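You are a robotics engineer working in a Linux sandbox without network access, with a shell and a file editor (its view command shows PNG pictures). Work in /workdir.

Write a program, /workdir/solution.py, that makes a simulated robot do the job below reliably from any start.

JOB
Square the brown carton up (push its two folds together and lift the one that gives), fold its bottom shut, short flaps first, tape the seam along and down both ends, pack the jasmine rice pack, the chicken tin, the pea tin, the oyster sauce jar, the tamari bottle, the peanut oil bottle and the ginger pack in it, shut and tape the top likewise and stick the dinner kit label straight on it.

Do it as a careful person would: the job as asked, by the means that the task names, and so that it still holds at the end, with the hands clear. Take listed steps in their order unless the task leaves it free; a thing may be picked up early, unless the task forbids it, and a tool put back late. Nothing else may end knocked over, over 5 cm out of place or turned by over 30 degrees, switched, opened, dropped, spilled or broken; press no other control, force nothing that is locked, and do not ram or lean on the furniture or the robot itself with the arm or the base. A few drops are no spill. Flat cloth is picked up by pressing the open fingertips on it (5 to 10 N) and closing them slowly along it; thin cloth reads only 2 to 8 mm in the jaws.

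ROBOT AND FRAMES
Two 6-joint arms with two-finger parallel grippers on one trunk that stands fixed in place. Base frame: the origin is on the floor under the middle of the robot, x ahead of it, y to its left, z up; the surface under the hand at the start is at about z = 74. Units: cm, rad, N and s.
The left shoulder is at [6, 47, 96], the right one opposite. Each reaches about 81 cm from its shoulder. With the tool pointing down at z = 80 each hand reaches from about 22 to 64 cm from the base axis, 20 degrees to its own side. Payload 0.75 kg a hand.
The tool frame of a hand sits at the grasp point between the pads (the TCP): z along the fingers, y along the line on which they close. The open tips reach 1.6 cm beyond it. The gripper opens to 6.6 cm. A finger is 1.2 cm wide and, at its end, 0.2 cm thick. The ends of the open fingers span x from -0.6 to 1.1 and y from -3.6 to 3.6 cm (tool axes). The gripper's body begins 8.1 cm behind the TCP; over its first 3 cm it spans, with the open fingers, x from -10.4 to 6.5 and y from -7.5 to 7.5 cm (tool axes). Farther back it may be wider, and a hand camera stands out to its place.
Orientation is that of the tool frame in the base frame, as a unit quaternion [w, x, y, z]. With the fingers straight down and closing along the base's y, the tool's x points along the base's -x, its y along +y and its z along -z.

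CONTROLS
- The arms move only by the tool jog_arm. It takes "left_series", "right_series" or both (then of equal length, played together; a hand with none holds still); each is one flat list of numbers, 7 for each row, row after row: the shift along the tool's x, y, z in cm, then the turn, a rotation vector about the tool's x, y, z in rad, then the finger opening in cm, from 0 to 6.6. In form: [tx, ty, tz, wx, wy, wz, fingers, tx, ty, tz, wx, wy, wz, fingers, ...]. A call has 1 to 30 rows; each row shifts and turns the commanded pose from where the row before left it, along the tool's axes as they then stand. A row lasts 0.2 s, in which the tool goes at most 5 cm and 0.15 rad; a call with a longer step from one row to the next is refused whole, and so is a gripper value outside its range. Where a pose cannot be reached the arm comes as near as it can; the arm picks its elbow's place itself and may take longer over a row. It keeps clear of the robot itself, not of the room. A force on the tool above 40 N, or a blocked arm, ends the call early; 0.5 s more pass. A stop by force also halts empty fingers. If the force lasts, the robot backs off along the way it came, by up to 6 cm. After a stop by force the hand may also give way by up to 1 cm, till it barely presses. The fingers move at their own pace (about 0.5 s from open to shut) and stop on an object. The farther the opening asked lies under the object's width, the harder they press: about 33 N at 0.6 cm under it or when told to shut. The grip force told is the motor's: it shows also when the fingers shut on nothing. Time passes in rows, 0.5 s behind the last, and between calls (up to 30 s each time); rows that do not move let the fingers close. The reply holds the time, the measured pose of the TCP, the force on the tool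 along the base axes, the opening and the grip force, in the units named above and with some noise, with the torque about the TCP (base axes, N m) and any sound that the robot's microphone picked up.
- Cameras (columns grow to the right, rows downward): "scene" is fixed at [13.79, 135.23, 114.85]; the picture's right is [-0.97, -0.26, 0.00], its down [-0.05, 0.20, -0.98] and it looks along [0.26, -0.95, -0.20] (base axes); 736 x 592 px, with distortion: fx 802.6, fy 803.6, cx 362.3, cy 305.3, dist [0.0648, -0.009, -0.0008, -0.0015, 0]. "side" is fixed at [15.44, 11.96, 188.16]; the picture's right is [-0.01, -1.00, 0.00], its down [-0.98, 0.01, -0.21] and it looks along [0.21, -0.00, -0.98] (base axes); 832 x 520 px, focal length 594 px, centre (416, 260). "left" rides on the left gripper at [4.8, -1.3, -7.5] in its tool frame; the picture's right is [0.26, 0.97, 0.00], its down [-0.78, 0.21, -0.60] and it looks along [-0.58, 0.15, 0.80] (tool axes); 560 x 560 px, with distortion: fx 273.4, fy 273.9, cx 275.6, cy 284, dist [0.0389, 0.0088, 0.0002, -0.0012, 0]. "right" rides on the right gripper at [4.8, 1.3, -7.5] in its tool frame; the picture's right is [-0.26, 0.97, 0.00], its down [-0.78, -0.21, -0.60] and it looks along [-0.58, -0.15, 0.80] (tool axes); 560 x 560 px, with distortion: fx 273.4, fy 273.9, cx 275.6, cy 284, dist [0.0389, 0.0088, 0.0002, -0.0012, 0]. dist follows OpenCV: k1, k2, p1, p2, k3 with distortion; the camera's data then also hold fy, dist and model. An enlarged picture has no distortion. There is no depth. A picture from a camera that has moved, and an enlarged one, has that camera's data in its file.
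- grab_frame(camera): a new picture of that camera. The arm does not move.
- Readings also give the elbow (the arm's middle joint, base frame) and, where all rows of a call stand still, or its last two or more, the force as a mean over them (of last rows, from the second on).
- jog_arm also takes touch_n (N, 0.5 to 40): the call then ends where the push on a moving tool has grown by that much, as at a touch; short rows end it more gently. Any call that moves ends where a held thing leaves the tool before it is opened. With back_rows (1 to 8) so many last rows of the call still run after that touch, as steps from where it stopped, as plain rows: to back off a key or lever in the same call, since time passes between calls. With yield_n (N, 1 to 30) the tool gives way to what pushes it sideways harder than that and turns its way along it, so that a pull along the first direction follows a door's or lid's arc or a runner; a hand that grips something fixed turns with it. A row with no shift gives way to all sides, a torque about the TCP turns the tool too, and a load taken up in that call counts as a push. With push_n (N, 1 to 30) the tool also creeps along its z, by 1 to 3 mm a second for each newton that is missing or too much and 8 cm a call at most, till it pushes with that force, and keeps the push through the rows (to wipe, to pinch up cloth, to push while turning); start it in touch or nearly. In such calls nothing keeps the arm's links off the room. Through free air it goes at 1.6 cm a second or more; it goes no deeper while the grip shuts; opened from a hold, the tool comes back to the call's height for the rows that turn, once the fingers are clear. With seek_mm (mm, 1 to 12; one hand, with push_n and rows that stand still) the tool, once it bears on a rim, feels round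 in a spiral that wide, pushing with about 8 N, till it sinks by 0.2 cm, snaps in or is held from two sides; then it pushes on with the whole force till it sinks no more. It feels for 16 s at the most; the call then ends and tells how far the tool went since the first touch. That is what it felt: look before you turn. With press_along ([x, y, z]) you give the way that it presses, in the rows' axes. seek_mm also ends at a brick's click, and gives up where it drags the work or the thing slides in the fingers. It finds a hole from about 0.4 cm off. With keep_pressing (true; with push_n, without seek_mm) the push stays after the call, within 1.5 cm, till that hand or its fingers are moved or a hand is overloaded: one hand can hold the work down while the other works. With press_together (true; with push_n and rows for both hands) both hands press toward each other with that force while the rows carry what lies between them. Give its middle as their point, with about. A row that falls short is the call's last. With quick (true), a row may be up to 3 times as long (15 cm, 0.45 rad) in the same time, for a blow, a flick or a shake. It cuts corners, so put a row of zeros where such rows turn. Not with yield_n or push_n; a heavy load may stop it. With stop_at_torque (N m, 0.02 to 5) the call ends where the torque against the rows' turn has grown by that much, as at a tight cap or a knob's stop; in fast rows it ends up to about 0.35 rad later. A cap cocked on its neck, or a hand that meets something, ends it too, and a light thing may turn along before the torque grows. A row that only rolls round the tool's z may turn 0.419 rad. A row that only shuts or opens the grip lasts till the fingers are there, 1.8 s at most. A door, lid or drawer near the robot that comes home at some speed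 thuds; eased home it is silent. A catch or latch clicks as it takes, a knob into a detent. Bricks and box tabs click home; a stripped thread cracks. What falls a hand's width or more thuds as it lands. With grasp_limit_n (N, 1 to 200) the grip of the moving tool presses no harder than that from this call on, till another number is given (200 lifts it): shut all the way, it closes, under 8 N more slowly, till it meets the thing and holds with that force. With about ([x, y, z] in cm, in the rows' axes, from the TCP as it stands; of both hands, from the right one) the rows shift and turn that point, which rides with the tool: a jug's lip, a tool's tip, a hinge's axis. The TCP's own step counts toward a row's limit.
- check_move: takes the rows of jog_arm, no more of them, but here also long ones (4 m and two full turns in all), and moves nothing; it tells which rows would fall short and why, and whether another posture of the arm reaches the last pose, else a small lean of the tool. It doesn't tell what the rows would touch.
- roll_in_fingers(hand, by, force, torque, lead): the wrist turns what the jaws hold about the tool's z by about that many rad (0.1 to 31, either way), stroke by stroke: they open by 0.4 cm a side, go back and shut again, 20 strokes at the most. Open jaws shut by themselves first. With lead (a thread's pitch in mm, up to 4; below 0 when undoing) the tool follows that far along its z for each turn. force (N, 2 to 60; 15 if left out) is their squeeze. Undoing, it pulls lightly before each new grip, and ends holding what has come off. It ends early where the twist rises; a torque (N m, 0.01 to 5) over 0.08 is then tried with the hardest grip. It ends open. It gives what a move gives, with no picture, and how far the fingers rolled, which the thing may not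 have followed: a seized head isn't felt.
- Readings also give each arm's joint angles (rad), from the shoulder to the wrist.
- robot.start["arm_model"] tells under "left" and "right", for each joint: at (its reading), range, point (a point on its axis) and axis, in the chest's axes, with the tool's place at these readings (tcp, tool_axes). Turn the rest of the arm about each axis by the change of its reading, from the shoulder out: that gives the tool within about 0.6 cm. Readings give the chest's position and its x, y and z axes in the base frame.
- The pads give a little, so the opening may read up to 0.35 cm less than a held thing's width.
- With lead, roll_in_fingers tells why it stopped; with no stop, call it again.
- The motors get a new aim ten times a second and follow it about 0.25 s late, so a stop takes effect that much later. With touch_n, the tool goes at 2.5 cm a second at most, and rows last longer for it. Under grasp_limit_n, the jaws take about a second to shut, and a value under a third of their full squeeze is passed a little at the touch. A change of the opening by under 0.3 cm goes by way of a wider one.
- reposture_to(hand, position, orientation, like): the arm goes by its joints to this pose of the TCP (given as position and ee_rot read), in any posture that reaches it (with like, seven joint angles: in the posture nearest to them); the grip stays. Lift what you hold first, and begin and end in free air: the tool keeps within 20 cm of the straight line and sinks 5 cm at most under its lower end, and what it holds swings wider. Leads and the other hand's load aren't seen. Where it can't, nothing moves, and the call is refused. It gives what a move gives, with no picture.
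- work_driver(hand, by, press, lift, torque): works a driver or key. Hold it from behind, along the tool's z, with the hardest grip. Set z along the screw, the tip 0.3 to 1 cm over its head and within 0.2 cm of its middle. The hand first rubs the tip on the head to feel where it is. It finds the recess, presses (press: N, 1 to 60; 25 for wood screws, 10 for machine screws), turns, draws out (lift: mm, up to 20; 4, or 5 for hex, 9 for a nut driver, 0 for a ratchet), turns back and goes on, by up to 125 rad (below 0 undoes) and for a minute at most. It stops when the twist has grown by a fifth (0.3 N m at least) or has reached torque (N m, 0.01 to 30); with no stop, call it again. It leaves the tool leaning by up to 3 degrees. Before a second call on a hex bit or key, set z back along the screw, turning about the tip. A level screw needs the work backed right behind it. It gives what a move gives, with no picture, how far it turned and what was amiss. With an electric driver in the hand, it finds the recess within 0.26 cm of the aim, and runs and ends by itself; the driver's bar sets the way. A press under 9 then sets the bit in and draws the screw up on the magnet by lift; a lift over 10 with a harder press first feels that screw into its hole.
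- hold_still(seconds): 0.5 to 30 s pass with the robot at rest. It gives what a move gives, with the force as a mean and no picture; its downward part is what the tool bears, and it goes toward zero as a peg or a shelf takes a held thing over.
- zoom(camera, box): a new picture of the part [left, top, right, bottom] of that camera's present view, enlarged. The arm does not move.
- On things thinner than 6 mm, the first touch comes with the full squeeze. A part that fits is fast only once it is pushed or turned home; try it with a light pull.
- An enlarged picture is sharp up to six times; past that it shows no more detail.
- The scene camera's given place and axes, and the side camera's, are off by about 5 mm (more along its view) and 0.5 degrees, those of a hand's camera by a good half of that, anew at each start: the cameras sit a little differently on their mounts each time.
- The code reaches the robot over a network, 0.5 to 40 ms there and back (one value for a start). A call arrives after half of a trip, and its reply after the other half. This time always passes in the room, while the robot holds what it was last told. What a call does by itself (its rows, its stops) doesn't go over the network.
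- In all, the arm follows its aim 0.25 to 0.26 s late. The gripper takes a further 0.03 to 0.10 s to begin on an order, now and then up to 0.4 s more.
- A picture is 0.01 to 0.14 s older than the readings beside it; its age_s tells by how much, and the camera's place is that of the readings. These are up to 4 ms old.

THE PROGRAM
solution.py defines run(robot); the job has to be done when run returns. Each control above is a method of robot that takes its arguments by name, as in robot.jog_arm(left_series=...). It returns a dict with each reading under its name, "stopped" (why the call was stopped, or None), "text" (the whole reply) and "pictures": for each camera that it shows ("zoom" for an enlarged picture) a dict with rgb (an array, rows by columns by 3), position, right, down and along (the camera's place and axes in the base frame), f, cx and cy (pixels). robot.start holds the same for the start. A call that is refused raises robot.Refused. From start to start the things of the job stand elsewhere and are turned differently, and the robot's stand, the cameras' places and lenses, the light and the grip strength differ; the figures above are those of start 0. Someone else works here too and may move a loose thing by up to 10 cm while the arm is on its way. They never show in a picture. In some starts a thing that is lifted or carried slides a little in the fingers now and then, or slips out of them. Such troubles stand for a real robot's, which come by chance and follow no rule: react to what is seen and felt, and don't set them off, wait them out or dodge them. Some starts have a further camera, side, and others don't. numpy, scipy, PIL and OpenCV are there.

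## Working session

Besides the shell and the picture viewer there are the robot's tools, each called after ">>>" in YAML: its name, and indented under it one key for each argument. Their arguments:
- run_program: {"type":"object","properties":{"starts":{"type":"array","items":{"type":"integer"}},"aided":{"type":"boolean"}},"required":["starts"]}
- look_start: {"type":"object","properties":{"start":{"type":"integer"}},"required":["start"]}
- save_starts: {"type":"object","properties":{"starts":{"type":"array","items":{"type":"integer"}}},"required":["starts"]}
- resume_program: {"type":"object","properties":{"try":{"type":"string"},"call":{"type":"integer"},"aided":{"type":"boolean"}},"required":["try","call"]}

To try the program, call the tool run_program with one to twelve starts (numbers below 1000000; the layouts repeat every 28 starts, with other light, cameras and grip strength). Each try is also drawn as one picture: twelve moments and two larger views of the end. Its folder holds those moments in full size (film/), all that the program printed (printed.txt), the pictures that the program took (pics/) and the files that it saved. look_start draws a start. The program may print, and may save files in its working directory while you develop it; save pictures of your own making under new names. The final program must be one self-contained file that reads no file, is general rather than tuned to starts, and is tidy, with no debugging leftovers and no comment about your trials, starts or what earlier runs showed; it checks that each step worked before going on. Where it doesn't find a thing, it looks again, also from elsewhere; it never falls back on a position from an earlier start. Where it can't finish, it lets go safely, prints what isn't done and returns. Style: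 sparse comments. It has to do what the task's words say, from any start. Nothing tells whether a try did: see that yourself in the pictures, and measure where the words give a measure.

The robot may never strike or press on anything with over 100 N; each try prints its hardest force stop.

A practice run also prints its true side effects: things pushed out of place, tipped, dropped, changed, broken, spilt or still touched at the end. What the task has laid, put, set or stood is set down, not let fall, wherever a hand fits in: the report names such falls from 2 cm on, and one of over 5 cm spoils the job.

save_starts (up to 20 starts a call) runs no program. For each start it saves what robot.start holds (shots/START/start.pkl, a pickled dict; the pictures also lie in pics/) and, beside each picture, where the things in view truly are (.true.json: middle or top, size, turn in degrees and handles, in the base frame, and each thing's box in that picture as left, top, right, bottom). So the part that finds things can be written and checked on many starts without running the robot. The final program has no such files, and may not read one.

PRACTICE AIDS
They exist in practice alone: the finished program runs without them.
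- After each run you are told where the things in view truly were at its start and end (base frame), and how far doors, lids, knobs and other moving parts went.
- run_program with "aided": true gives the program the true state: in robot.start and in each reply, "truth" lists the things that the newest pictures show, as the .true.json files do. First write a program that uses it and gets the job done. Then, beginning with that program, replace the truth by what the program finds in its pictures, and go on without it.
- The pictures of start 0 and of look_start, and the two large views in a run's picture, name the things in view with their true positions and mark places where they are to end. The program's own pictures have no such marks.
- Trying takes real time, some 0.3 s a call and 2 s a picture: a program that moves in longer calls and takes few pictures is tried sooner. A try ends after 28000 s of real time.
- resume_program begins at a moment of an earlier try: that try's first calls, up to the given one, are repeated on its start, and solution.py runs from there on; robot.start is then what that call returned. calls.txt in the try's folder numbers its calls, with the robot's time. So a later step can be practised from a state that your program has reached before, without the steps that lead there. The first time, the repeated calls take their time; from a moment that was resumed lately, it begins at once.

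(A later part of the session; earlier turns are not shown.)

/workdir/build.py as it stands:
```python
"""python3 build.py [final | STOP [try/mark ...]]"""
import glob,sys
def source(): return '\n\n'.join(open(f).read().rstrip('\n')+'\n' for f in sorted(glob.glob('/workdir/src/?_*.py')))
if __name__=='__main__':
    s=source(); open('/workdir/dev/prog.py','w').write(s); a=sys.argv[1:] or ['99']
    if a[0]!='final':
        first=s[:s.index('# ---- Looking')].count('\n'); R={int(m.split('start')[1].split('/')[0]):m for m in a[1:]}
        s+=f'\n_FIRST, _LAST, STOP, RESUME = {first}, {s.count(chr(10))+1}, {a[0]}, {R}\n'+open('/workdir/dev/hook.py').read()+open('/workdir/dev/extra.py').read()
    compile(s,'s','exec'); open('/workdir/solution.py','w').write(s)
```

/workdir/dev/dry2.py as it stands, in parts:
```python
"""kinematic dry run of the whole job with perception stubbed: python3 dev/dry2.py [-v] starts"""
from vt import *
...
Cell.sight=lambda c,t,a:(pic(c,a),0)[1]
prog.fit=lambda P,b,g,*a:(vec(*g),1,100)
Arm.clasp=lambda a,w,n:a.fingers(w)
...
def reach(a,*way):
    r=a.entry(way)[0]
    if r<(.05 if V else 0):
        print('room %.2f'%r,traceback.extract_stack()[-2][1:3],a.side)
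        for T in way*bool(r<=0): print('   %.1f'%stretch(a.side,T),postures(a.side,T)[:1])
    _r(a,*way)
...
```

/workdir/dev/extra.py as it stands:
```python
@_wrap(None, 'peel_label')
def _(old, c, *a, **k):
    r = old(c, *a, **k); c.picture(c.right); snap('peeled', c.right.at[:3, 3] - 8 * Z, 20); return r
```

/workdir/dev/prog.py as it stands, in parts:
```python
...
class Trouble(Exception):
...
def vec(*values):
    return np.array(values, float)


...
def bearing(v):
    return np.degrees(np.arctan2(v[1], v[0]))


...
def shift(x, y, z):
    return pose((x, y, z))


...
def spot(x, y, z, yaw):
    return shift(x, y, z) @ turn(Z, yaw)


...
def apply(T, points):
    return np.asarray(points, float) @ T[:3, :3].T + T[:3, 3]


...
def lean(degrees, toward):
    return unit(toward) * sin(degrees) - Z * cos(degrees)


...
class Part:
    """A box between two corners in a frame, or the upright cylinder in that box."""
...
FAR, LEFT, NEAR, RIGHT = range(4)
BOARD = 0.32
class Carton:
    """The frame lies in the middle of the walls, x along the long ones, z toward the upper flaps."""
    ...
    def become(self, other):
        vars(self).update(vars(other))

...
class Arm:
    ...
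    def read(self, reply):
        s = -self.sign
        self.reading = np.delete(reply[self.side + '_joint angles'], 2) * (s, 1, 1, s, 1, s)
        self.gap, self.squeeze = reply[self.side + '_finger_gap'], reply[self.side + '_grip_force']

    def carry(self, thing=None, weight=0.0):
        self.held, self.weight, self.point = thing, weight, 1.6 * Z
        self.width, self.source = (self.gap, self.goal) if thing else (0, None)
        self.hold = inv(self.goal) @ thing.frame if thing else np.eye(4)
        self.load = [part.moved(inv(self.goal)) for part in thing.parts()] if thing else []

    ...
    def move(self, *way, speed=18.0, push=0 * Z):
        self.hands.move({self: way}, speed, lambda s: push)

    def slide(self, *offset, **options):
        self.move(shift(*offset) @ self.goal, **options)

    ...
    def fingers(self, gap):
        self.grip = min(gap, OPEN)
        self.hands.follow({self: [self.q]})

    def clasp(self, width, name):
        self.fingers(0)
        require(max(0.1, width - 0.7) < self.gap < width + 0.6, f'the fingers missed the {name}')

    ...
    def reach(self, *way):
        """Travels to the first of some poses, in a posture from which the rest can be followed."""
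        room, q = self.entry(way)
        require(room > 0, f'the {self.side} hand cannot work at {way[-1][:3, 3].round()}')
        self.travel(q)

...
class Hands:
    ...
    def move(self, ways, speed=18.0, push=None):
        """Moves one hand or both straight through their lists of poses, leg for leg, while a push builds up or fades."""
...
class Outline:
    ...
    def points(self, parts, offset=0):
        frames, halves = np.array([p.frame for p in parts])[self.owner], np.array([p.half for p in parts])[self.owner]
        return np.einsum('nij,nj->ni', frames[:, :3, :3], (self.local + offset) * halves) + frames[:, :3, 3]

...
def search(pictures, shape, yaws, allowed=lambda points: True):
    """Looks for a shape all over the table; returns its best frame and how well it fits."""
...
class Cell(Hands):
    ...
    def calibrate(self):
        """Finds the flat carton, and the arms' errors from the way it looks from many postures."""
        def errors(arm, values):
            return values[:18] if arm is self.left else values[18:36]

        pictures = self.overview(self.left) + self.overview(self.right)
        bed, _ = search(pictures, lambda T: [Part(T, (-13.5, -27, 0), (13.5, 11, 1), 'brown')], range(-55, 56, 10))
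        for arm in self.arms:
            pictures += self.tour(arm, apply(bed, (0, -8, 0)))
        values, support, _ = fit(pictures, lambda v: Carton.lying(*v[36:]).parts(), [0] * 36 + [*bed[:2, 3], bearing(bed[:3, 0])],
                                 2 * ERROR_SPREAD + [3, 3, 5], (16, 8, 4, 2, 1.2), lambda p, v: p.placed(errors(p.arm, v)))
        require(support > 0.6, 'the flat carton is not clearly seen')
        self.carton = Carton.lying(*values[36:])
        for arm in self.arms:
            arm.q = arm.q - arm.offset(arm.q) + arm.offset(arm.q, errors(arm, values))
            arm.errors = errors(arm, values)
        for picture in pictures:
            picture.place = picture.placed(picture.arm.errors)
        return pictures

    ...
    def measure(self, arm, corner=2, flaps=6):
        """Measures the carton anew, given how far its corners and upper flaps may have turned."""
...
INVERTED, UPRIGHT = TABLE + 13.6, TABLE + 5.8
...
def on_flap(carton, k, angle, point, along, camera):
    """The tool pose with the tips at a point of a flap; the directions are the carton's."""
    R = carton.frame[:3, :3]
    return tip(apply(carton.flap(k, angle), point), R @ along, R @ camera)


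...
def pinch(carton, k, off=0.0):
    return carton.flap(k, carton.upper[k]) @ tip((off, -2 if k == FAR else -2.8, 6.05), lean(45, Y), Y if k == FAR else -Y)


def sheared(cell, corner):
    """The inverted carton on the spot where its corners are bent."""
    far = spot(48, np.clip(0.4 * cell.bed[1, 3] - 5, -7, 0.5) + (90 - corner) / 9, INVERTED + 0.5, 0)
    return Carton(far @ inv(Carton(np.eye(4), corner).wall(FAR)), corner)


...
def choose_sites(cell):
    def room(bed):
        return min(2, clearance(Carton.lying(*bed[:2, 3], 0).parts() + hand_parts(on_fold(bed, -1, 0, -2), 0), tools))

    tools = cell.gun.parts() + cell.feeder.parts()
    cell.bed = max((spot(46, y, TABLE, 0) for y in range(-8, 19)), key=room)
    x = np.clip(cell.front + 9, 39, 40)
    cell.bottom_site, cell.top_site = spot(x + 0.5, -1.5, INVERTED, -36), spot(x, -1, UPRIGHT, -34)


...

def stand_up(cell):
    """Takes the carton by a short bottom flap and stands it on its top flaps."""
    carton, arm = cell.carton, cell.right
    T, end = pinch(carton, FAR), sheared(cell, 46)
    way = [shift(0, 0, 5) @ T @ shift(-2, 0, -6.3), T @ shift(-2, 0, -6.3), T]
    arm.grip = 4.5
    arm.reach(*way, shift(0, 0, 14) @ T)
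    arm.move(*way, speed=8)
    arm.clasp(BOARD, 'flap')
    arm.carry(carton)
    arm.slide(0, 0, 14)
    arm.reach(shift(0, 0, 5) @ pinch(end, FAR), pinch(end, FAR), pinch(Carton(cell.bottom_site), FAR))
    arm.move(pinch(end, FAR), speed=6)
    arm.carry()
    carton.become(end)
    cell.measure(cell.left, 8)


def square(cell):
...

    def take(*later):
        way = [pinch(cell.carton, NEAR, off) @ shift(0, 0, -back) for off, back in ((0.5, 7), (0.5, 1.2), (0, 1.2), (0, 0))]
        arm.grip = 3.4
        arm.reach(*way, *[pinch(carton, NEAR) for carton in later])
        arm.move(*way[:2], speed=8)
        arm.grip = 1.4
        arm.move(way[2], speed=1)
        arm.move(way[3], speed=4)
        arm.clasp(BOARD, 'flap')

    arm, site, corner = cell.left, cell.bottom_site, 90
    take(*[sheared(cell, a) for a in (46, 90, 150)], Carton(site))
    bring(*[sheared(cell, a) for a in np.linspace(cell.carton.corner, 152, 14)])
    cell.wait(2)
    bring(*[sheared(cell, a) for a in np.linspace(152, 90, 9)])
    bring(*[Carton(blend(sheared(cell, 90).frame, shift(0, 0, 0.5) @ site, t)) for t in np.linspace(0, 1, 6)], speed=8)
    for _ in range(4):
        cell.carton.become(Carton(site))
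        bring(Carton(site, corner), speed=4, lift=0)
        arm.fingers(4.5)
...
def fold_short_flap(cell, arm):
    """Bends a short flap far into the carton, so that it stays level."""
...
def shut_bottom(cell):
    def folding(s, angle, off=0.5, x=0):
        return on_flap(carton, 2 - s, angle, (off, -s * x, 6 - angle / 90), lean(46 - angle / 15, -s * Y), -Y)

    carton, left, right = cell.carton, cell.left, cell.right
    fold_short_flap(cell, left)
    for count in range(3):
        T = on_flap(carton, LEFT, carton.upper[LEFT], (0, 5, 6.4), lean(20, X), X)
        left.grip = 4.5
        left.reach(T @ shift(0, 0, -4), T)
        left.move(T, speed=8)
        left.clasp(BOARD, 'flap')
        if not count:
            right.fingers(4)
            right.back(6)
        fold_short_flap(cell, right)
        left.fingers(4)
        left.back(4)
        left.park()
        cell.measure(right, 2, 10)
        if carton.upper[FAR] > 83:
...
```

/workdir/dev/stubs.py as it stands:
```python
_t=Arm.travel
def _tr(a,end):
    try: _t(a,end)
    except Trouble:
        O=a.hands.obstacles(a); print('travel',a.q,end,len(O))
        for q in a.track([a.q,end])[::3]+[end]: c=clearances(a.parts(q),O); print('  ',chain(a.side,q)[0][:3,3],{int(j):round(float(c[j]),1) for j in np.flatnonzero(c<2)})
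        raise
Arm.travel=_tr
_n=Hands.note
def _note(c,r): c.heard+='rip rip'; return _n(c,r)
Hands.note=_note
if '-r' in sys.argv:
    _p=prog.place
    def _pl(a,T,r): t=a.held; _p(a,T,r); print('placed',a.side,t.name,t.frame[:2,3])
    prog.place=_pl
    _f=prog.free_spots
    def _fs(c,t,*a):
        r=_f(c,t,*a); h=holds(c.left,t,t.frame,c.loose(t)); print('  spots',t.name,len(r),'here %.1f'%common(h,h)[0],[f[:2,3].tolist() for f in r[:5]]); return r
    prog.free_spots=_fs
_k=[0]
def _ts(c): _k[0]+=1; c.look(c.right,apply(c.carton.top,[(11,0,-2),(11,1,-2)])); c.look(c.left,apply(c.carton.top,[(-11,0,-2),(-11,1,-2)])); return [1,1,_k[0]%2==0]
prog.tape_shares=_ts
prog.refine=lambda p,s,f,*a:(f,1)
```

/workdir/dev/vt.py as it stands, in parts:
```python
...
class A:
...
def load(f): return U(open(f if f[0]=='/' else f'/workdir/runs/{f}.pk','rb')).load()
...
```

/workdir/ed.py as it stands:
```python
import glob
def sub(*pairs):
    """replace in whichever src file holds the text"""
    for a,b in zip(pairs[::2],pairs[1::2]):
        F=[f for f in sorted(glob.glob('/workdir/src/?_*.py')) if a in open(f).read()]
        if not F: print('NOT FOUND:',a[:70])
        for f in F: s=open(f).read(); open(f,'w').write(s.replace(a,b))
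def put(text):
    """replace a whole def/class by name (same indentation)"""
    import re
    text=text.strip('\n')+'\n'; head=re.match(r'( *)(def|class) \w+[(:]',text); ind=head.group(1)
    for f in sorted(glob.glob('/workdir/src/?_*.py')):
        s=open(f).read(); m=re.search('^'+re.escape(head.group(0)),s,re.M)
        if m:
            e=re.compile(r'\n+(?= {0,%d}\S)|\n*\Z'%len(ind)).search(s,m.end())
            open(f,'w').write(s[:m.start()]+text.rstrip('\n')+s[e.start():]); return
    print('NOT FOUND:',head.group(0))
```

View /workdir/v/b.jpg

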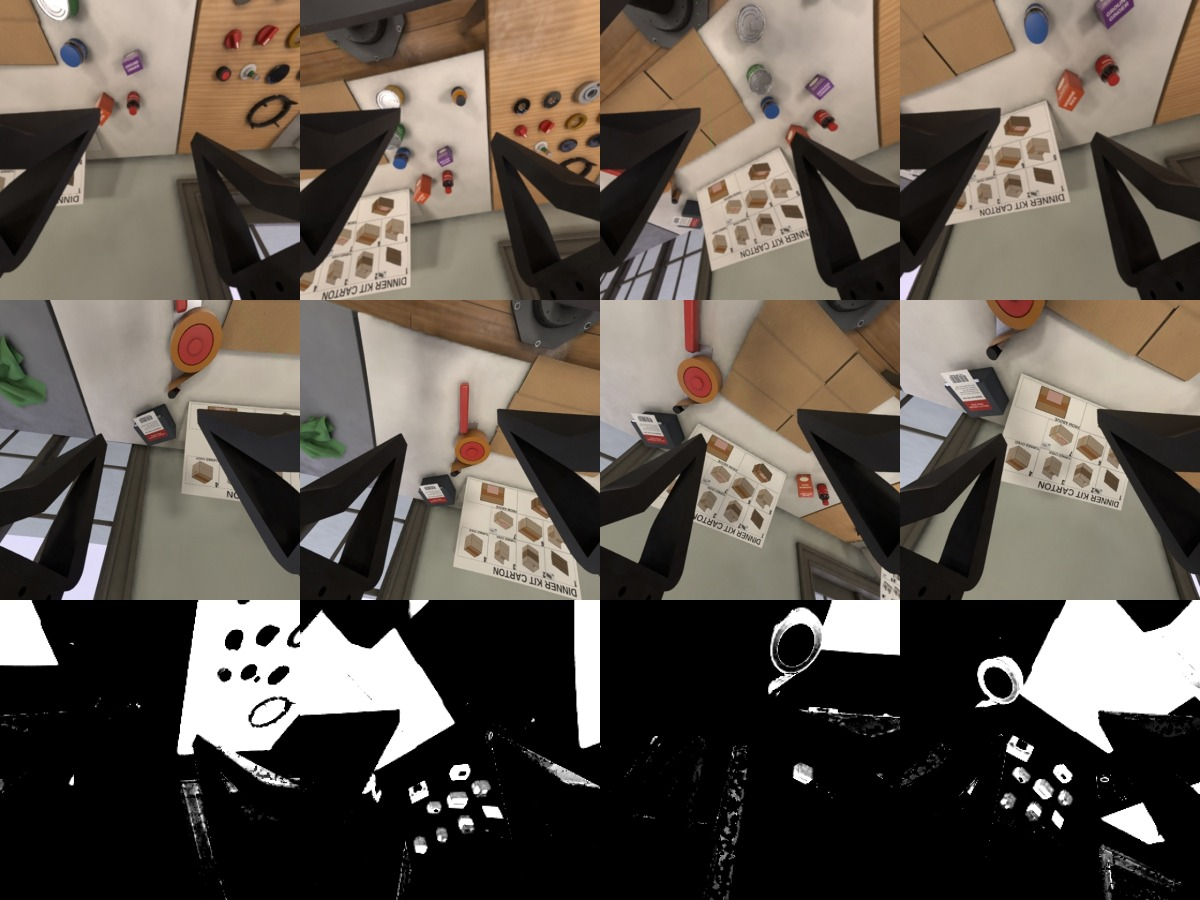

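```bash
cd /workdir; cat > dev/t16.py <<'E'
from vt import *
import layouts
C=np.array([apply(spot(*t['centre'],t['yaw']+90),(0,-8,0))[:2].tolist()+[t['yaw']+90] for t in(layouts.load(k)['brown carton'] for k in range(28))]); print(C.min(0),C.max(0))
for d in sorted(glob.glob('/workdir/runs/07[23]_*')):
  P=[load(f) for f in sorted(glob.glob(d+'/p0*.pk'))[:8]]
  sh=lambda T: [Part(T, (-13.5, -27, 0), (13.5, 11, 1), 'brown')]
  bed,q=search(P,sh,range(-55,56,10),lambda p:(p[:,0]>31)&(np.abs(p[:,1])<35)); t=layouts.load(int(d.split('start')[1]))['brown carton']; print(d[-2:],(bed[:2,3]-t['centre'][:2]).round(),round(bearing(bed[:3,0])-90-t['yaw']),round(q,2),end='; ')
E
cd dev; python3 t16.py; python3 dry2.py $(seq 5 2 27) >> /tmp/d1.txt; cat /tmp/d0.txt /tmp/d1.txt | sed -E 's/^([0-9]+):( [0-9]+)+ \|/\1/' | cut -c1-220
```

```text
[ 31.07 -21.62 -12.  ] [49.7  16.57 30.  ]
16 [-0.  1.] 4 0.4; 20 [-0. -1.] 2 0.38; 26 [-2. -1.] 0 0.38; t3 [-0. -2.] 3 0.4; t6 [-1. -2.] 2 0.46; t7 [ 2. -0.] -1 0.34; t8 [-2.  2.] 1 0.36; t9 [ 1. -2.] 4 0.23; 10 [-2. -1.] -1 0.34; 11 [ 0. -1.] 0 0.5; 12 [ 7. -3.] -12 0.09; 13 [-1.  2.] 1 0.26; 17 [ 0. -2.] 2 0.27; 18 [ 2. -1.] 1 0.32; 19 [-15.  -3.] 57 0.06; 22 [-0. -1.] 5 0.38; 23 [-2. -1.] 0 0.4; 24 [-1. -1.] 2 0.42; 26 [-1. -0.] -1 0.49; 27 [-3. -1.] 0 0.24; 0: 4 74 20 25 21 21 80 217 0 45 31 24 30 23 21 19 22 20 51 231 FAIL stick the label on: the label does not come off its feeder [('label', 1785)] | 1023s 568 calls 76 pics cpu 14
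2: 4 50 19 28 21 21 79 229 0 45 31 25 19 22 19 20 19 25 47 244 FAIL stick the label on: the label does not come off its feeder [('label', 1785)] | 1019s 548 calls 72 pics cpu 16
4: 4 41 18 25 21 21 80 215 0 47 31 25 27 23 19 20 21 23 51 227 FAIL stick the label on: the label does not come off its feeder [('label', 1785)] | 990s 545 calls 72 pics cpu 18
6: 4 65 17 27 21 21 80 218 0 45 31 23 27 34 21 19 19 22 51 234 FAIL stick the label on: the label does not come off its feeder [('label', 1785)] | 1025s 557 calls 74 pics cpu 21
8: 4 59 16 27 21 21 80 217 0 45 31 23 27 27 19 20 22 19 51 233 FAIL stick the label on: the label does not come off its feeder [('label', 1785)] | 1006s 555 calls 74 pics cpu 18
10: 4 64 19 27 21 21 80 217 0 45 31 26 22 26 21 20 21 20 51 234 FAIL stick the label on: the label does not come off its feeder [('label', 1785)] | 1020s 556 calls 74 pics cpu 19
12: 4 72 16 28 20 20 79 225 0 45 31 23 29 24 19 19 21 20 47 239 FAIL stick the label on: the label does not come off its feeder [('label', 1785)] | 1027s 570 calls 76 pics cpu 21
room -0.03 (1475, 'shut_bottom') left
   60.2 [array([-0.47,  0.94,  0.42, -0.82,  1.83, -1.61])]
   59.5 [array([-0.53,  0.88,  0.58, -0.81,  1.72, -1.59])]
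   58.2 [array([-0.66,  0.85,  0.76, -0.7 ,  1.52, -1.57])]
14: 4 51 16 27 21 20 FAIL fold the bottom: the left hand cannot work at [43.  2. 95.] [('shut_bottom', 1475), ('reach', 46), ('reach', 587)] | 198s 107 calls 12 pics cpu 6
16: 5 105 19 28 20 21 80 222 26 52 31 22 25 26 19 19 22 21 51 239 FAIL stick the label on: the label does not come off its feeder [('label', 1785)] | 1105s 614 calls 82 pics cpu 26
18: 4 75 20 28 20 21 80 222 0 44 31 27 20 22 20 20 19 24 51 237 FAIL stick the label on: the label does not come off its feeder [('label', 1785)] | 1035s 572 calls 76 pics cpu 20
20: 4 66 18 25 21 21 80 213 0 45 31 25 25 35 20 20 21 22 51 230 FAIL stick the label on: the label does not come off its feeder [('label', 1785)] | 1025s 559 calls 74 pics cpu 23
22: 4 77 21 28 20 21 80 222 0 44 31 24 23 23 20 18 20 19 51 236 FAIL stick the label on: the label does not come off its feeder [('label', 1785)] | 1033s 571 calls 76 pics cpu 20
24: 4 77 18 27 21 21 80 217 0 45 31 29 24 22 21 19 20 21 51 233 FAIL stick the label on: the label does not come off its feeder [('label', 1785)] | 1032s 568 calls 76 pics cpu 21
26: 4 64 19 25 21 21 80 216 0 45 31 22 23 24 20 21 22 22 51 229 FAIL stick the label on: the label does not come off its feeder [('label', 1785)] | 1010s 555 calls 74 pics cpu 20
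1: 5 94 19 28 20 21 80 224 0 46 31 25 21 22 19 22 22 19 51 236 FAIL stick the label on: the label does not come off its feeder [('label', 1785)] | 1049s 583 calls 78 pics cpu 17
3: 4 102 26 27 21 21 80 218 0 46 31 27 28 25 20 21 20 22 51 234 FAIL stick the label on: the label does not come off its feeder [('label', 1785)] | 1067s 595 calls 80 pics cpu 21
5: 4 88 23 27 21 21 80 216 0 46 31 27 21 23 20 21 20 20 51 232 FAIL stick the label on: the label does not come off its feeder [('label', 1785)] | 1036s 580 calls 78 pics cpu 20
7: 5 85 19 28 21 21 80 221 0 45 31 24 25 29 22 20 20 19 51 238 FAIL stick the label on: the label does not come off its feeder [('label', 1785)] | 1049s 584 calls 78 pics cpu 20
9: 4 72 22 28 20 21 80 224 0 45 31 28 21 20 20 19 20 20 51 239 FAIL stick the label on: the label does not come off its feeder [('label', 1785)] | 1031s 573 calls 76 pics cpu 19
11: 4 25 16 27 21 21 80 217 0 45 31 24 20 22 20 19 20 20 51 233 FAIL stick the label on: the label does not come off its feeder [('label', 1785)] | 968s 530 calls 70 pics cpu 19
13: 4 88 21 25 21 21 80 215 0 44 31 26 26 27 22 21 20 19 51 231 FAIL stick the label on: the label does not come off its feeder [('label', 1785)] | 1043s 581 calls 78 pics cpu 22
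15: 4 85 19 25 21 21 80 216 0 45 31 28 25 23 22 21 22 23 51 227 FAIL stick the label on: the label does not come off its feeder [('label', 1785)] | 1039s 581 calls 78 pics cpu 21
17: 4 86 19 25 21 21 80 215 0 45 31 28 29 21 22 21 21 23 51 232 FAIL stick the label on: the label does not come off its feeder [('label', 1785)] | 1044s 581 calls 78 pics cpu 21
19: 4 90 22 25 21 21 80 216 0 46 31 24 24 24 20 23 20 22 51 231 FAIL stick the label on: the label does not come off its feeder [('label', 1785)] | 1042s 580 calls 78 pics cpu 20
21: 4 69 17 27 21 21 80 216 0 45 31 25 28 27 20 20 23 22 51 232 FAIL stick the label on: the label does not come off its feeder [('label', 1785)] | 1028s 559 calls 74 pics cpu 24
23: 4 98 18 28 20 21 80 226 0 46 31 23 29 24 19 19 20 20 51 240 FAIL stick the label on: the label does not come off its feeder [('label', 1785)] | 1067s 598 calls 80 pics cpu 21
25: 5 88 17 28 20 21 80 225 0 46 31 23 20 26 20 19 21 19 51 238 FAIL stick the label on: the label does not come off its feeder [('label', 1785)] | 1045s 574 calls 76 pics cpu 31
27: 4 91 20 27 21 21 80 218 0 45 31 27 26 27 25 20 21 20 51 231 FAIL stick the label on: the label does not come off its feeder [('label', 1785)] | 1050s 582 calls 78 pics cpu 21
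```

```bash
cd /workdir; python3 - <<'E'
from ed import *
sub("""        bed, _ = search(pictures, lambda T: [Part(T, (-13.5, -27, 0), (13.5, 11, 1), 'brown')], range(-55, 56, 10))
""","""        bed, _ = search(pictures, lambda T: [Part(T, (-13.5, -27, 0), (13.5, 11, 1), 'brown')], range(-48, 49, 12),
                        lambda points: (np.abs(points[:, 0] - 42) < 13) & (np.abs(points[:, 1]) < 31))
""","def folding(s, angle, off=0.5, x=0):","def folding(s, angle, off=0.5, x=-2.5):",
"spot(x + 0.5, -1.5, INVERTED, -36), spot(x, -1, UPRIGHT, -34)","spot(x, -1, INVERTED, -36), spot(x, -1, UPRIGHT, -34)")
s=open('dev/t16.py').read().replace("range(-55,56,10),lambda p:(p[:,0]>31)&(np.abs(p[:,1])<35)","range(-48,49,12),lambda p:(np.abs(p[:,0]-42)<13)&(np.abs(p[:,1])<31)"); open('dev/t16.py','w').write(s)
s=open('dev/dry2.py').read().replace("prog.fit=lambda P,b,g,*a:(vec(*g),1,100)","prog.fit=lambda P,b,g,*a:(vec(*g),len(g)!=4,100)").replace("r<(.05 if V else 0)","r<.07"); open('dev/dry2.py','w').write(s)
E
cat > dry.sh <<'E'
#!/bin/bash
# dry.sh starts... : compact dry run on two cores
cd /workdir/dev; python3 -c "import vt"; A=("$@"); n=$((${#A[@]}/2))
python3 dry2.py ${A[@]:0:$n} > /tmp/d0.txt 2>&1 & sleep 2; python3 dry2.py ${A[@]:$n} > /tmp/d1.txt 2>&1; wait
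cat /tmp/d0.txt /tmp/d1.txt | sed -E 's/^([0-9]+):( [0-9]+)+ /\1:/; s/\| [0-9]+s .*/ok/' | cut -c1-200 | tr '\n' ' '
E
chmod +x dry.sh; cd dev; python3 t16.py; echo; ../dry.sh 14 2 12 16 22 6
```

```text
[ 31.07 -21.62 -12.  ] [49.7  16.57 30.  ]
16 [-0.  1.] 3 0.39; 20 [-1. -1.] 0 0.55; 26 [-2. -1.] 1 0.38; t3 [-0. -2.] 4 0.41; t6 [-1. -2.] 2 0.46; t7 [ 3. -1.] -1 0.29; t8 [-2.  2.] 1 0.36; t9 [ 1. -2.] 3 0.23; 10 [-2. -1.] -1 0.34; 11 [ 0. -1.] 0 0.49; 12 [ 2. -5.] 6 0.15; 13 [-0.  2.] -2 0.39; 17 [ 1. -2.] 0 0.37; 18 [-1. -0.] 0 0.29; 19 [ 1. -1.] 2 0.2; 22 [-0. -1.] 5 0.38; 23 [-2. -1.] 0 0.39; 24 [-1. -1.] 2 0.42; 26 [-1. -0.] -1 0.49; 27 [-3. -1.] -1 0.28; 
room 0.07 (1136, 'pick') left 14:ok 2:ok 12:ok 16:ok 22:ok 6:ok 
```

```bash
cd /workdir; python3 - <<'E'
from ed import *
put('''
def stand_up(cell):
    """Takes the carton by a short bottom flap and stands it on its top flaps."""
    def way():
        T = pinch(carton, FAR)
        return [(shift(0, 0, 5) @ T @ shift(-2, 0, -6.3), 4.5), (T @ shift(-2, 0, -6.3), 4.5), (T, 4.5)]

    carton, arm, end = cell.carton, cell.right, sheared(cell, 46)
    take_flap(cell, arm, way, shift(0, 0, 14) @ pinch(carton, FAR))
    arm.carry(carton)
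    arm.slide(0, 0, 14)
    arm.reach(shift(0, 0, 5) @ pinch(end, FAR), pinch(end, FAR), pinch(Carton(cell.bottom_site), FAR))
    arm.move(pinch(end, FAR), speed=6)
    arm.carry()
    carton.become(end)
    cell.measure(cell.left, 8)
''')
sub('def stand_up(cell):','''def take_flap(cell, arm, way, *later):
    """Pinches a flap; a function gives the poses and openings on the way there, from the carton as last measured."""
    for _ in range(3):
        poses, gaps = zip(*way())
        arm.grip = gaps[0]
        arm.reach(*poses, *later)
        for T, gap in zip(poses[1:], gaps[1:]):
            arm.grip = gap
            arm.move(T, speed=6)
        arm.fingers(0)
        if 0.1 < arm.gap < 0.9:
            return
        arm.fingers(2.5)
        arm.move(*poses[::-1], speed=8)
        cell.measure(arm, 8)
    raise Trouble('the fingers miss the flap')


def stand_up(cell):''',
'''    def take(*later):
        way = [pinch(cell.carton, NEAR, off) @ shift(0, 0, -back) for off, back in ((0.5, 7), (0.5, 1.2), (0, 1.2), (0, 0))]
        arm.grip = 3.4
        arm.reach(*way, *[pinch(carton, NEAR) for carton in later])
        arm.move(*way[:2], speed=8)
        arm.grip = 1.4
        arm.move(way[2], speed=1)
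        arm.move(way[3], speed=4)
        arm.clasp(BOARD, 'flap')
''','''    def way():
        return [(pinch(cell.carton, NEAR, off) @ shift(0, 0, -back), gap)
                for off, back, gap in ((0.5, 7, 3.4), (0.5, 1.2, 3.4), (0, 1.2, 1.4), (0, 0, 1.4))]
''',"    take(*[sheared(cell, a)","    take_flap(cell, arm, way, *[sheared(cell, a)","        take()\n","        take_flap(cell, arm, way)\n",
'''        T = on_flap(carton, LEFT, carton.upper[LEFT], (0, 5, 6.4), lean(20, X), X)
        left.grip = 4.5
        left.reach(T @ shift(0, 0, -4), T)
        left.move(T, speed=8)
        left.clasp(BOARD, 'flap')
''','''        take_flap(cell, left, steadying)
''','''    carton, left, right = cell.carton, cell.left, cell.right
    fold_short_flap(cell, left)
''','''    def steadying():
        T = on_flap(carton, LEFT, carton.upper[LEFT], (0, 5, 6.4), lean(20, X), X)
        return [(T @ shift(0, 0, -4), 4.5), (T, 4.5)]

    carton, left, right = cell.carton, cell.left, cell.right
    fold_short_flap(cell, left)
''')
E
./dry.sh 14 19 25 13; python3 build.py; cd dev; python3 smoke.py 3 2>&1 | tail -3
```

```text
room 0.07 (1136, 'pick') left 14:FAIL stand it up: the fingers miss the flap [('stand_up', 1390)] ok 19:FAIL stand it up: the fingers miss the flap [('stand_up', 1390)] ok 25:FAIL stand it up: the fingers miss the flap [('stand_up', 1390)] ok 13:FAIL stand it up: the fingers miss the flap [('stand_up', 1390)] ok     s.n += 1; r = getattr(s.r, name)(**k); s.see(r)
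                  ~~~~~~~^^^^^^^^^^^
AttributeError: 'Mock' object has no attribute 'zoom'
```

```bash
cd /workdir; cat >> dev/stubs.py <<'E'
_fi=Arm.fingers
Arm.fingers=lambda a,g:_fi(a,g or .3)
E
./dry.sh 14 19 25 13; python3 build.py
```

```text
room 0.07 (1136, 'pick') left Traceback (most recent call last):   File "/workdir/dev/dry2.py", line 58, in <module>     try: f(c)          ~^^^   File "/workdir/dev/prog.py", line 1410, in square     take_flap(cell, arm, way, *[sheared(cell, a) for a in (46, 90, 150)], Carton(site))     ~~~~~~~~~^^^^^^^^^^^^^^^^^^^^^^^^^^^^^^^^^^^^^^^^^^^^^^^^^^^^^^^^^^^^^^^^^^^^^^^^^^   File "/workdir/dev/prog.py", line 1370, in take_flap     arm.reach(*poses, *later)     ~~~~~~~~~^^^^^^^^^^^^^^^^   File "/workdir/dev/dry2.py", line 42, in reach     r=a.entry(way)[0]       ~~~~~~~^^^^^   File "/workdir/dev/prog.py", line 491, in entry     rated = [(self.room(way, q), q) for q in postures(self.side, way[0])]               ~~~~~~~~~^^^^^^^^   File "/workdir/dev/prog.py", line 481, in room     count = int(max(np.array(apart(A, B)) / (4, 0.2))) + 1                              ~~~~~^^^^^^   File "/workdir/dev/prog.py", line 99, in apart     return norm(A[:3, 3] - B[:3, 3]), np.arccos(np.clip(((A[:3, :3] * B[:3, :3]).sum() - 1) / 2, -1, 1))                            ~^^^^^^^ TypeError: 'Carton' object is not subscriptable Traceback (most recent call last):   File "/workdir/dev/dry2.py", line 58, in <module>     try: f(c)          ~^^^   File "/workdir/dev/prog.py", line 1410, in square     take_flap(cell, arm, way, *[sheared(cell, a) for a in (46, 90, 150)], Carton(site))     ~~~~~~~~~^^^^^^^^^^^^^^^^^^^^^^^^^^^^^^^^^^^^^^^^^^^^^^^^^^^^^^^^^^^^^^^^^^^^^^^^^^   File "/workdir/dev/prog.py", line 1370, in take_flap     arm.reach(*poses, *later)     ~~~~~~~~~^^^^^^^^^^^^^^^^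   File "/workdir/dev/dry2.py", line 42, in reach     r=a.entry(way)[0]       ~~~~~~~^^^^^   File "/workdir/dev/prog.py", line 491, in entry     rated = [(self.room(way, q), q) for q in postures(self.side, way[0])]               ~~~~~~~~~^^^^^^^^   File "/workdir/dev/prog.py", line 481, in room     count = int(max(np.array(apart(A, B)) / (4, 0.2))) + 1                              ~~~~~^^^^^^   File "/workdir/dev/prog.py", line 99, in apart     return norm(A[:3, 3] - B[:3, 3]), np.arccos(np.clip(((A[:3, :3] * B[:3, :3]).sum() - 1) / 2, -1, 1))                            ~^^^^^^^ TypeError: 'Carton' object is not subscriptable 
```

```bash
cd /workdir; python3 - <<'E'
from ed import *
sub("*[sheared(cell, a) for a in (46, 90, 150)], Carton(site))","*[pinch(sheared(cell, a), NEAR) for a in (46, 90, 150)], pinch(Carton(site), NEAR))")
E
sed -i 's#^cat /tmp/d0.txt /tmp/d1.txt#grep -hv "^    " /tmp/d0.txt /tmp/d1.txt#' dry.sh; ./dry.sh 14 19 25 13; python3 build.py
```

```text
room 0.07 (1136, 'pick') left 14:ok 19:ok 25:ok 13:ok 
```

>>> run_program:
  starts: [1,15,25,10,11,13,24,27,17,19,12,14]
  aided: true

```text
start 1: the program ran to its end; ended at 1129 s after 669 calls; force stops 0; side effects: none; picture: runs/074_start1/film.png
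truly, at the start (base frame, cm): brown carton middle [48.7, -12.9, 74.2], turned -87.0 degrees; jasmine rice pack middle [57.6, 8.3, 78.4], turned 39.0 degrees; brown carton inside top [43.8, -13.2, 82.3], turned -87.0 degrees; chicken tin middle [48.9, 9.6, 77.0], turned -147.0 degrees; pea tin middle [56.1, 22.9, 77.7], turned 141.0 degrees; oyster sauce jar middle [43.4, 19.0, 77.3], turned 136.0 degrees; tamari bottle middle [46.3, 28.0, 78.5], turned -18.0 degrees; peanut oil bottle middle [35.2, 33.1, 78.0], turned -167.0 degrees; ginger pack middle [30.3, 17.2, 77.0], turned 165.0 degrees; dinner kit label middle [75.1, -42.8, 81.5], turned -114.0 degrees; brown carton left bottom flap middle [39.4, -10.4, 74.8], turned to 0.0 degrees (shut 90.0, open 0.0); brown carton front bottom flap middle [39.1, -13.4, 74.2], turned to 0.0 degrees (shut 90.0, open 0.0); brown carton left wall middle [48.6, -9.9, 74.8], turned to 2.0 degrees (shut 90.0, open 0.0); brown carton back bottom flap middle [40.0, -29.4, 75.1], turned to 0.0 degrees (shut 90.0, open 0.0); burner head middle [41.7, 65.3, 75.2], turned -125.0 degrees; brown carton right bottom flap middle [40.6, -32.4, 74.5], turned to -0.0 degrees (shut 90.0, open 0.0)
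truly, at the end (base frame, cm): brown carton middle [43.5, 6.2, 79.7], turned -34.0 degrees; jasmine rice pack middle [31.6, 1.5, 79.1], turned 146.0 degrees; brown carton inside top [39.0, -0.5, 74.8], turned -34.0 degrees; chicken tin middle [45.2, -1.7, 77.7], turned -156.0 degrees; pea tin middle [42.4, -7.5, 78.4], turned 66.0 degrees; oyster sauce jar middle [39.4, -1.8, 77.8], turned 128.0 degrees; tamari bottle middle [34.2, 6.8, 79.2], turned -12.0 degrees; peanut oil bottle middle [34.9, -4.4, 78.3], turned 87.0 degrees; ginger pack middle [40.2, 4.0, 77.3], turned -124.0 degrees; dinner kit label middle [36.1, -3.1, 85.5], turned -124.0 degrees; red tape gun middle [46.5, -46.6, 76.9], turned 1.0 degrees; knob bezel middle [41.7, 48.7, 74.4], turned -90.0 degrees; stove knob middle [49.7, 49.2, 75.4], turned -60.0 degrees; knob bezel middle [41.7, 56.7, 74.4], turned -90.0 degrees; stove knob middle [49.7, 56.7, 75.4], turned -120.0 degrees; igniter cap middle [57.2, 49.2, 75.5], turned -90.0 degrees
truly, parts that move: brown carton left bottom flap turns from 90 (shut) to 0 (open) degrees: 0 at the start, -3.2 to 154.5 on the way, 89.7 at the end; brown carton front bottom flap turns from 90 (shut) to 0 (open) degrees: 0 at the start, -1.7 to 90.3 on the way, 90 at the end; brown carton left wall turns from 90 (shut) to 0 (open) degrees: 2 at the start, 2 to 135 on the way, 92.2 at the end; brown carton back bottom flap turns from 90 (shut) to 0 (open) degrees: 0 at the start, -5.4 to 90.4 on the way, 90 at the end; brown carton right bottom flap turns from 90 (shut) to 0 (open) degrees: -0 at the start, -1.8 to 144.5 on the way, 89.7 at the end; brown carton back wall turns from 90 (shut) to 0 (open) degrees: 178 at the start, 84.4 to 178 on the way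, 87.8 at the end; brown carton right wall turns from 90 (shut) to 0 (open) degrees: 2 at the start, 2 to 135 on the way, 92.2 at the end; brown carton right top flap turns from 90 (shut) to 0 (open) degrees: -0 at the start, -114.1 to 97.8 on the way, 89.9 at the end
something slipped out of the fingers

start 15: the program ran to its end; ended at 440 s after 267 calls; force stops 0; side effects: kit carton back bottom is still touched; kit carton front bottom is still touched; kit gun is still touched; picture: runs/074_start15/film.png
truly, at the start (base frame, cm): brown carton middle [48.1, 5.6, 74.2], turned -91.0 degrees; jasmine rice pack middle [65.0, 23.4, 78.4], turned -66.0 degrees; brown carton inside top [43.1, 5.7, 82.3], turned -91.0 degrees; chicken tin middle [35.9, 39.1, 77.0], turned 172.0 degrees; pea tin middle [48.9, 30.7, 77.7], turned -152.0 degrees; oyster sauce jar middle [40.6, 27.6, 77.3], turned -164.0 degrees; tamari bottle middle [46.3, 48.4, 78.5], turned -163.0 degrees; peanut oil bottle middle [58.7, 35.4, 78.0], turned 103.0 degrees; ginger pack middle [32.4, 26.9, 77.0], turned -53.0 degrees; dinner kit label middle [67.8, -21.4, 81.5], turned -88.0 degrees; brown carton back bottom flap middle [38.1, -10.2, 75.1], turned to 0.0 degrees (shut 90.0, open 0.0); brown carton front bottom flap middle [38.4, 5.7, 74.2], turned to 0.0 degrees (shut 90.0, open 0.0); brown carton right bottom flap middle [38.4, -13.3, 74.5], turned to -0.0 degrees (shut 90.0, open 0.0); brown carton left bottom flap middle [38.9, 8.7, 74.8], turned to 0.0 degrees (shut 90.0, open 0.0); brown carton back wall middle [47.7, -10.4, 75.1], turned to 178.0 degrees (shut 90.0, open 0.0); brown carton left wall middle [48.1, 8.6, 74.8], turned to 2.0 degrees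 (shut 90.0, open 0.0)
truly, at the end (base frame, cm): brown carton middle [44.1, 6.0, 87.7], turned 149.0 degrees; jasmine rice pack middle [29.5, 50.0, 78.4], turned 16.0 degrees; brown carton inside top [39.9, -0.9, 92.7], turned 149.0 degrees; chicken tin middle [38.6, 49.9, 77.0], turned -173.0 degrees; pea tin middle [53.7, 50.2, 77.7], turned -133.0 degrees; oyster sauce jar middle [29.7, 42.4, 77.3], turned 164.0 degrees; tamari bottle middle [46.3, 48.4, 78.5], turned -163.0 degrees; peanut oil bottle middle [58.7, 35.4, 78.0], turned 103.0 degrees; ginger pack middle [59.8, 45.8, 77.0], turned -1.0 degrees; dinner kit label middle [67.8, -21.4, 81.5], turned -88.0 degrees; brown carton right bottom flap middle [34.1, 2.7, 92.7], turned to 91.4 degrees (shut 90.0, open 0.0); red tape gun middle [52.7, -9.0, 110.6], turned -79.0 degrees; brown carton right wall middle [30.6, 4.6, 87.6], turned to 91.7 degrees (shut 90.0, open 0.0); brown carton front bottom flap middle [42.0, 2.6, 93.3], turned to 90.3 degrees (shut 90.0, open 0.0); brown carton back bottom flap middle [38.2, -4.7, 93.3], turned to 90.4 degrees (shut 90.0, open 0.0); brown carton back wall middle [36.1, -8.2, 87.7], turned to 88.3 degrees (shut 90.0, open 0.0)
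truly, parts that move: brown carton back bottom flap turns from 90 (shut) to 0 (open) degrees: 0 at the start, -8.3 to 90.4 on the way, 90.4 at the end; brown carton front bottom flap turns from 90 (shut) to 0 (open) degrees: 0 at the start, -2.9 to 90.4 on the way, 90.3 at the end; brown carton right bottom flap turns from 90 (shut) to 0 (open) degrees: -0 at the start, -0.4 to 149 on the way, 91.4 at the end; brown carton left bottom flap turns from 90 (shut) to 0 (open) degrees: 0 at the start, -2.6 to 155.8 on the way, 94.2 at the end; brown carton back wall turns from 90 (shut) to 0 (open) degrees: 178 at the start, 87.2 to 178 on the way, 88.3 at the end; brown carton left wall turns from 90 (shut) to 0 (open) degrees: 2 at the start, 2 to 135 on the way, 92.3 at the end; brown carton left top flap turns from 90 (shut) to 0 (open) degrees: 0 at the start, 0 to 0 on the way, 0 at the end; brown carton front top flap turns from 90 (shut) to 0 (open) degrees: 0 at the start, 0 to 0.5 on the way, 0.5 at the end
the roller of the tape gun is not to be seen

start 25: the program ran to its end; ended at 1417 s after 818 calls; force stops 0; side effects: none; picture: runs/074_start25/film.png
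truly, at the start (base frame, cm): brown carton middle [44.7, -7.0, 74.2], turned -90.0 degrees; jasmine rice pack middle [64.4, 27.4, 78.4], turned 118.0 degrees; brown carton inside top [39.7, -7.0, 82.3], turned -90.0 degrees; chicken tin middle [63.9, -11.4, 77.0], turned -88.0 degrees; pea tin middle [38.8, 35.1, 77.7], turned -72.0 degrees; oyster sauce jar middle [65.0, 10.1, 77.3], turned 180.0 degrees; tamari bottle middle [49.1, 14.5, 78.5], turned 167.0 degrees; peanut oil bottle middle [45.9, 34.7, 78.0], turned -69.0 degrees; ginger pack middle [29.8, 14.9, 77.0], turned 120.0 degrees; dinner kit label middle [66.7, -46.0, 81.5], turned -90.0 degrees; brown carton left bottom flap middle [35.5, -4.0, 74.8], turned to 0.0 degrees (shut 90.0, open 0.0); brown carton front bottom flap middle [35.1, -7.0, 74.2], turned to 0.0 degrees (shut 90.0, open 0.0); brown carton back bottom flap middle [35.1, -23.0, 75.1], turned to 0.0 degrees (shut 90.0, open 0.0); brown carton left wall middle [44.7, -4.0, 74.8], turned to 2.0 degrees (shut 90.0, open 0.0); brown carton right bottom flap middle [35.5, -26.0, 74.5], turned to -0.0 degrees (shut 90.0, open 0.0); brown carton back wall middle [44.7, -23.0, 75.1], turned to 178.0 degrees (shut 90.0, open 0.0)
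truly, at the end (base frame, cm): brown carton middle [43.5, 6.6, 79.7], turned -32.0 degrees; jasmine rice pack middle [31.7, 1.8, 79.1], turned 149.0 degrees; brown carton inside top [39.2, -0.3, 74.8], turned -32.0 degrees; chicken tin middle [45.6, -0.9, 77.7], turned 77.0 degrees; pea tin middle [43.1, -7.2, 78.4], turned -164.0 degrees; oyster sauce jar middle [39.6, -1.6, 77.8], turned -28.0 degrees; tamari bottle middle [34.8, 7.1, 79.2], turned -168.0 degrees; peanut oil bottle middle [35.5, -4.0, 78.3], turned -172.0 degrees; dinner kit label middle [36.7, -3.8, 85.5], turned -122.0 degrees; red tape gun middle [46.6, -49.0, 76.9], turned 8.0 degrees; knob bezel middle [41.7, 48.7, 74.4], turned -90.0 degrees; stove knob middle [49.7, 49.2, 75.4], turned -60.0 degrees; knob bezel middle [41.7, 56.7, 74.4], turned -90.0 degrees; stove knob middle [49.7, 56.7, 75.4], turned -120.0 degrees; igniter cap middle [57.2, 49.2, 75.5], turned -90.0 degrees; burner head middle [41.7, 65.3, 75.2], turned -125.0 degrees
truly, parts that move: brown carton left bottom flap turns from 90 (shut) to 0 (open) degrees: 0 at the start, -2.3 to 153.5 on the way, 89.7 at the end; brown carton front bottom flap turns from 90 (shut) to 0 (open) degrees: 0 at the start, -10.2 to 90.4 on the way, 90 at the end; brown carton back bottom flap turns from 90 (shut) to 0 (open) degrees: 0 at the start, -6.1 to 90.4 on the way, 90 at the end; brown carton left wall turns from 90 (shut) to 0 (open) degrees: 2 at the start, 2 to 135 on the way, 91.8 at the end; brown carton right bottom flap turns from 90 (shut) to 0 (open) degrees: -0 at the start, -1.4 to 153.6 on the way, 89.7 at the end; brown carton back wall turns from 90 (shut) to 0 (open) degrees: 178 at the start, 86.5 to 178 on the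 way, 88.2 at the end; brown carton right wall turns from 90 (shut) to 0 (open) degrees: 2 at the start, 2 to 135 on the way, 91.8 at the end; brown carton right top flap turns from 90 (shut) to 0 (open) degrees: -0 at the start, -114.1 to 95.2 on the way, 90 at the end
something slipped out of the fingers
Not done: the tape does not reach well down both ends.

start 10: the program ran to its end; ended at 1059 s after 625 calls; force stops 0; side effects: none; picture: runs/074_start10/film.png
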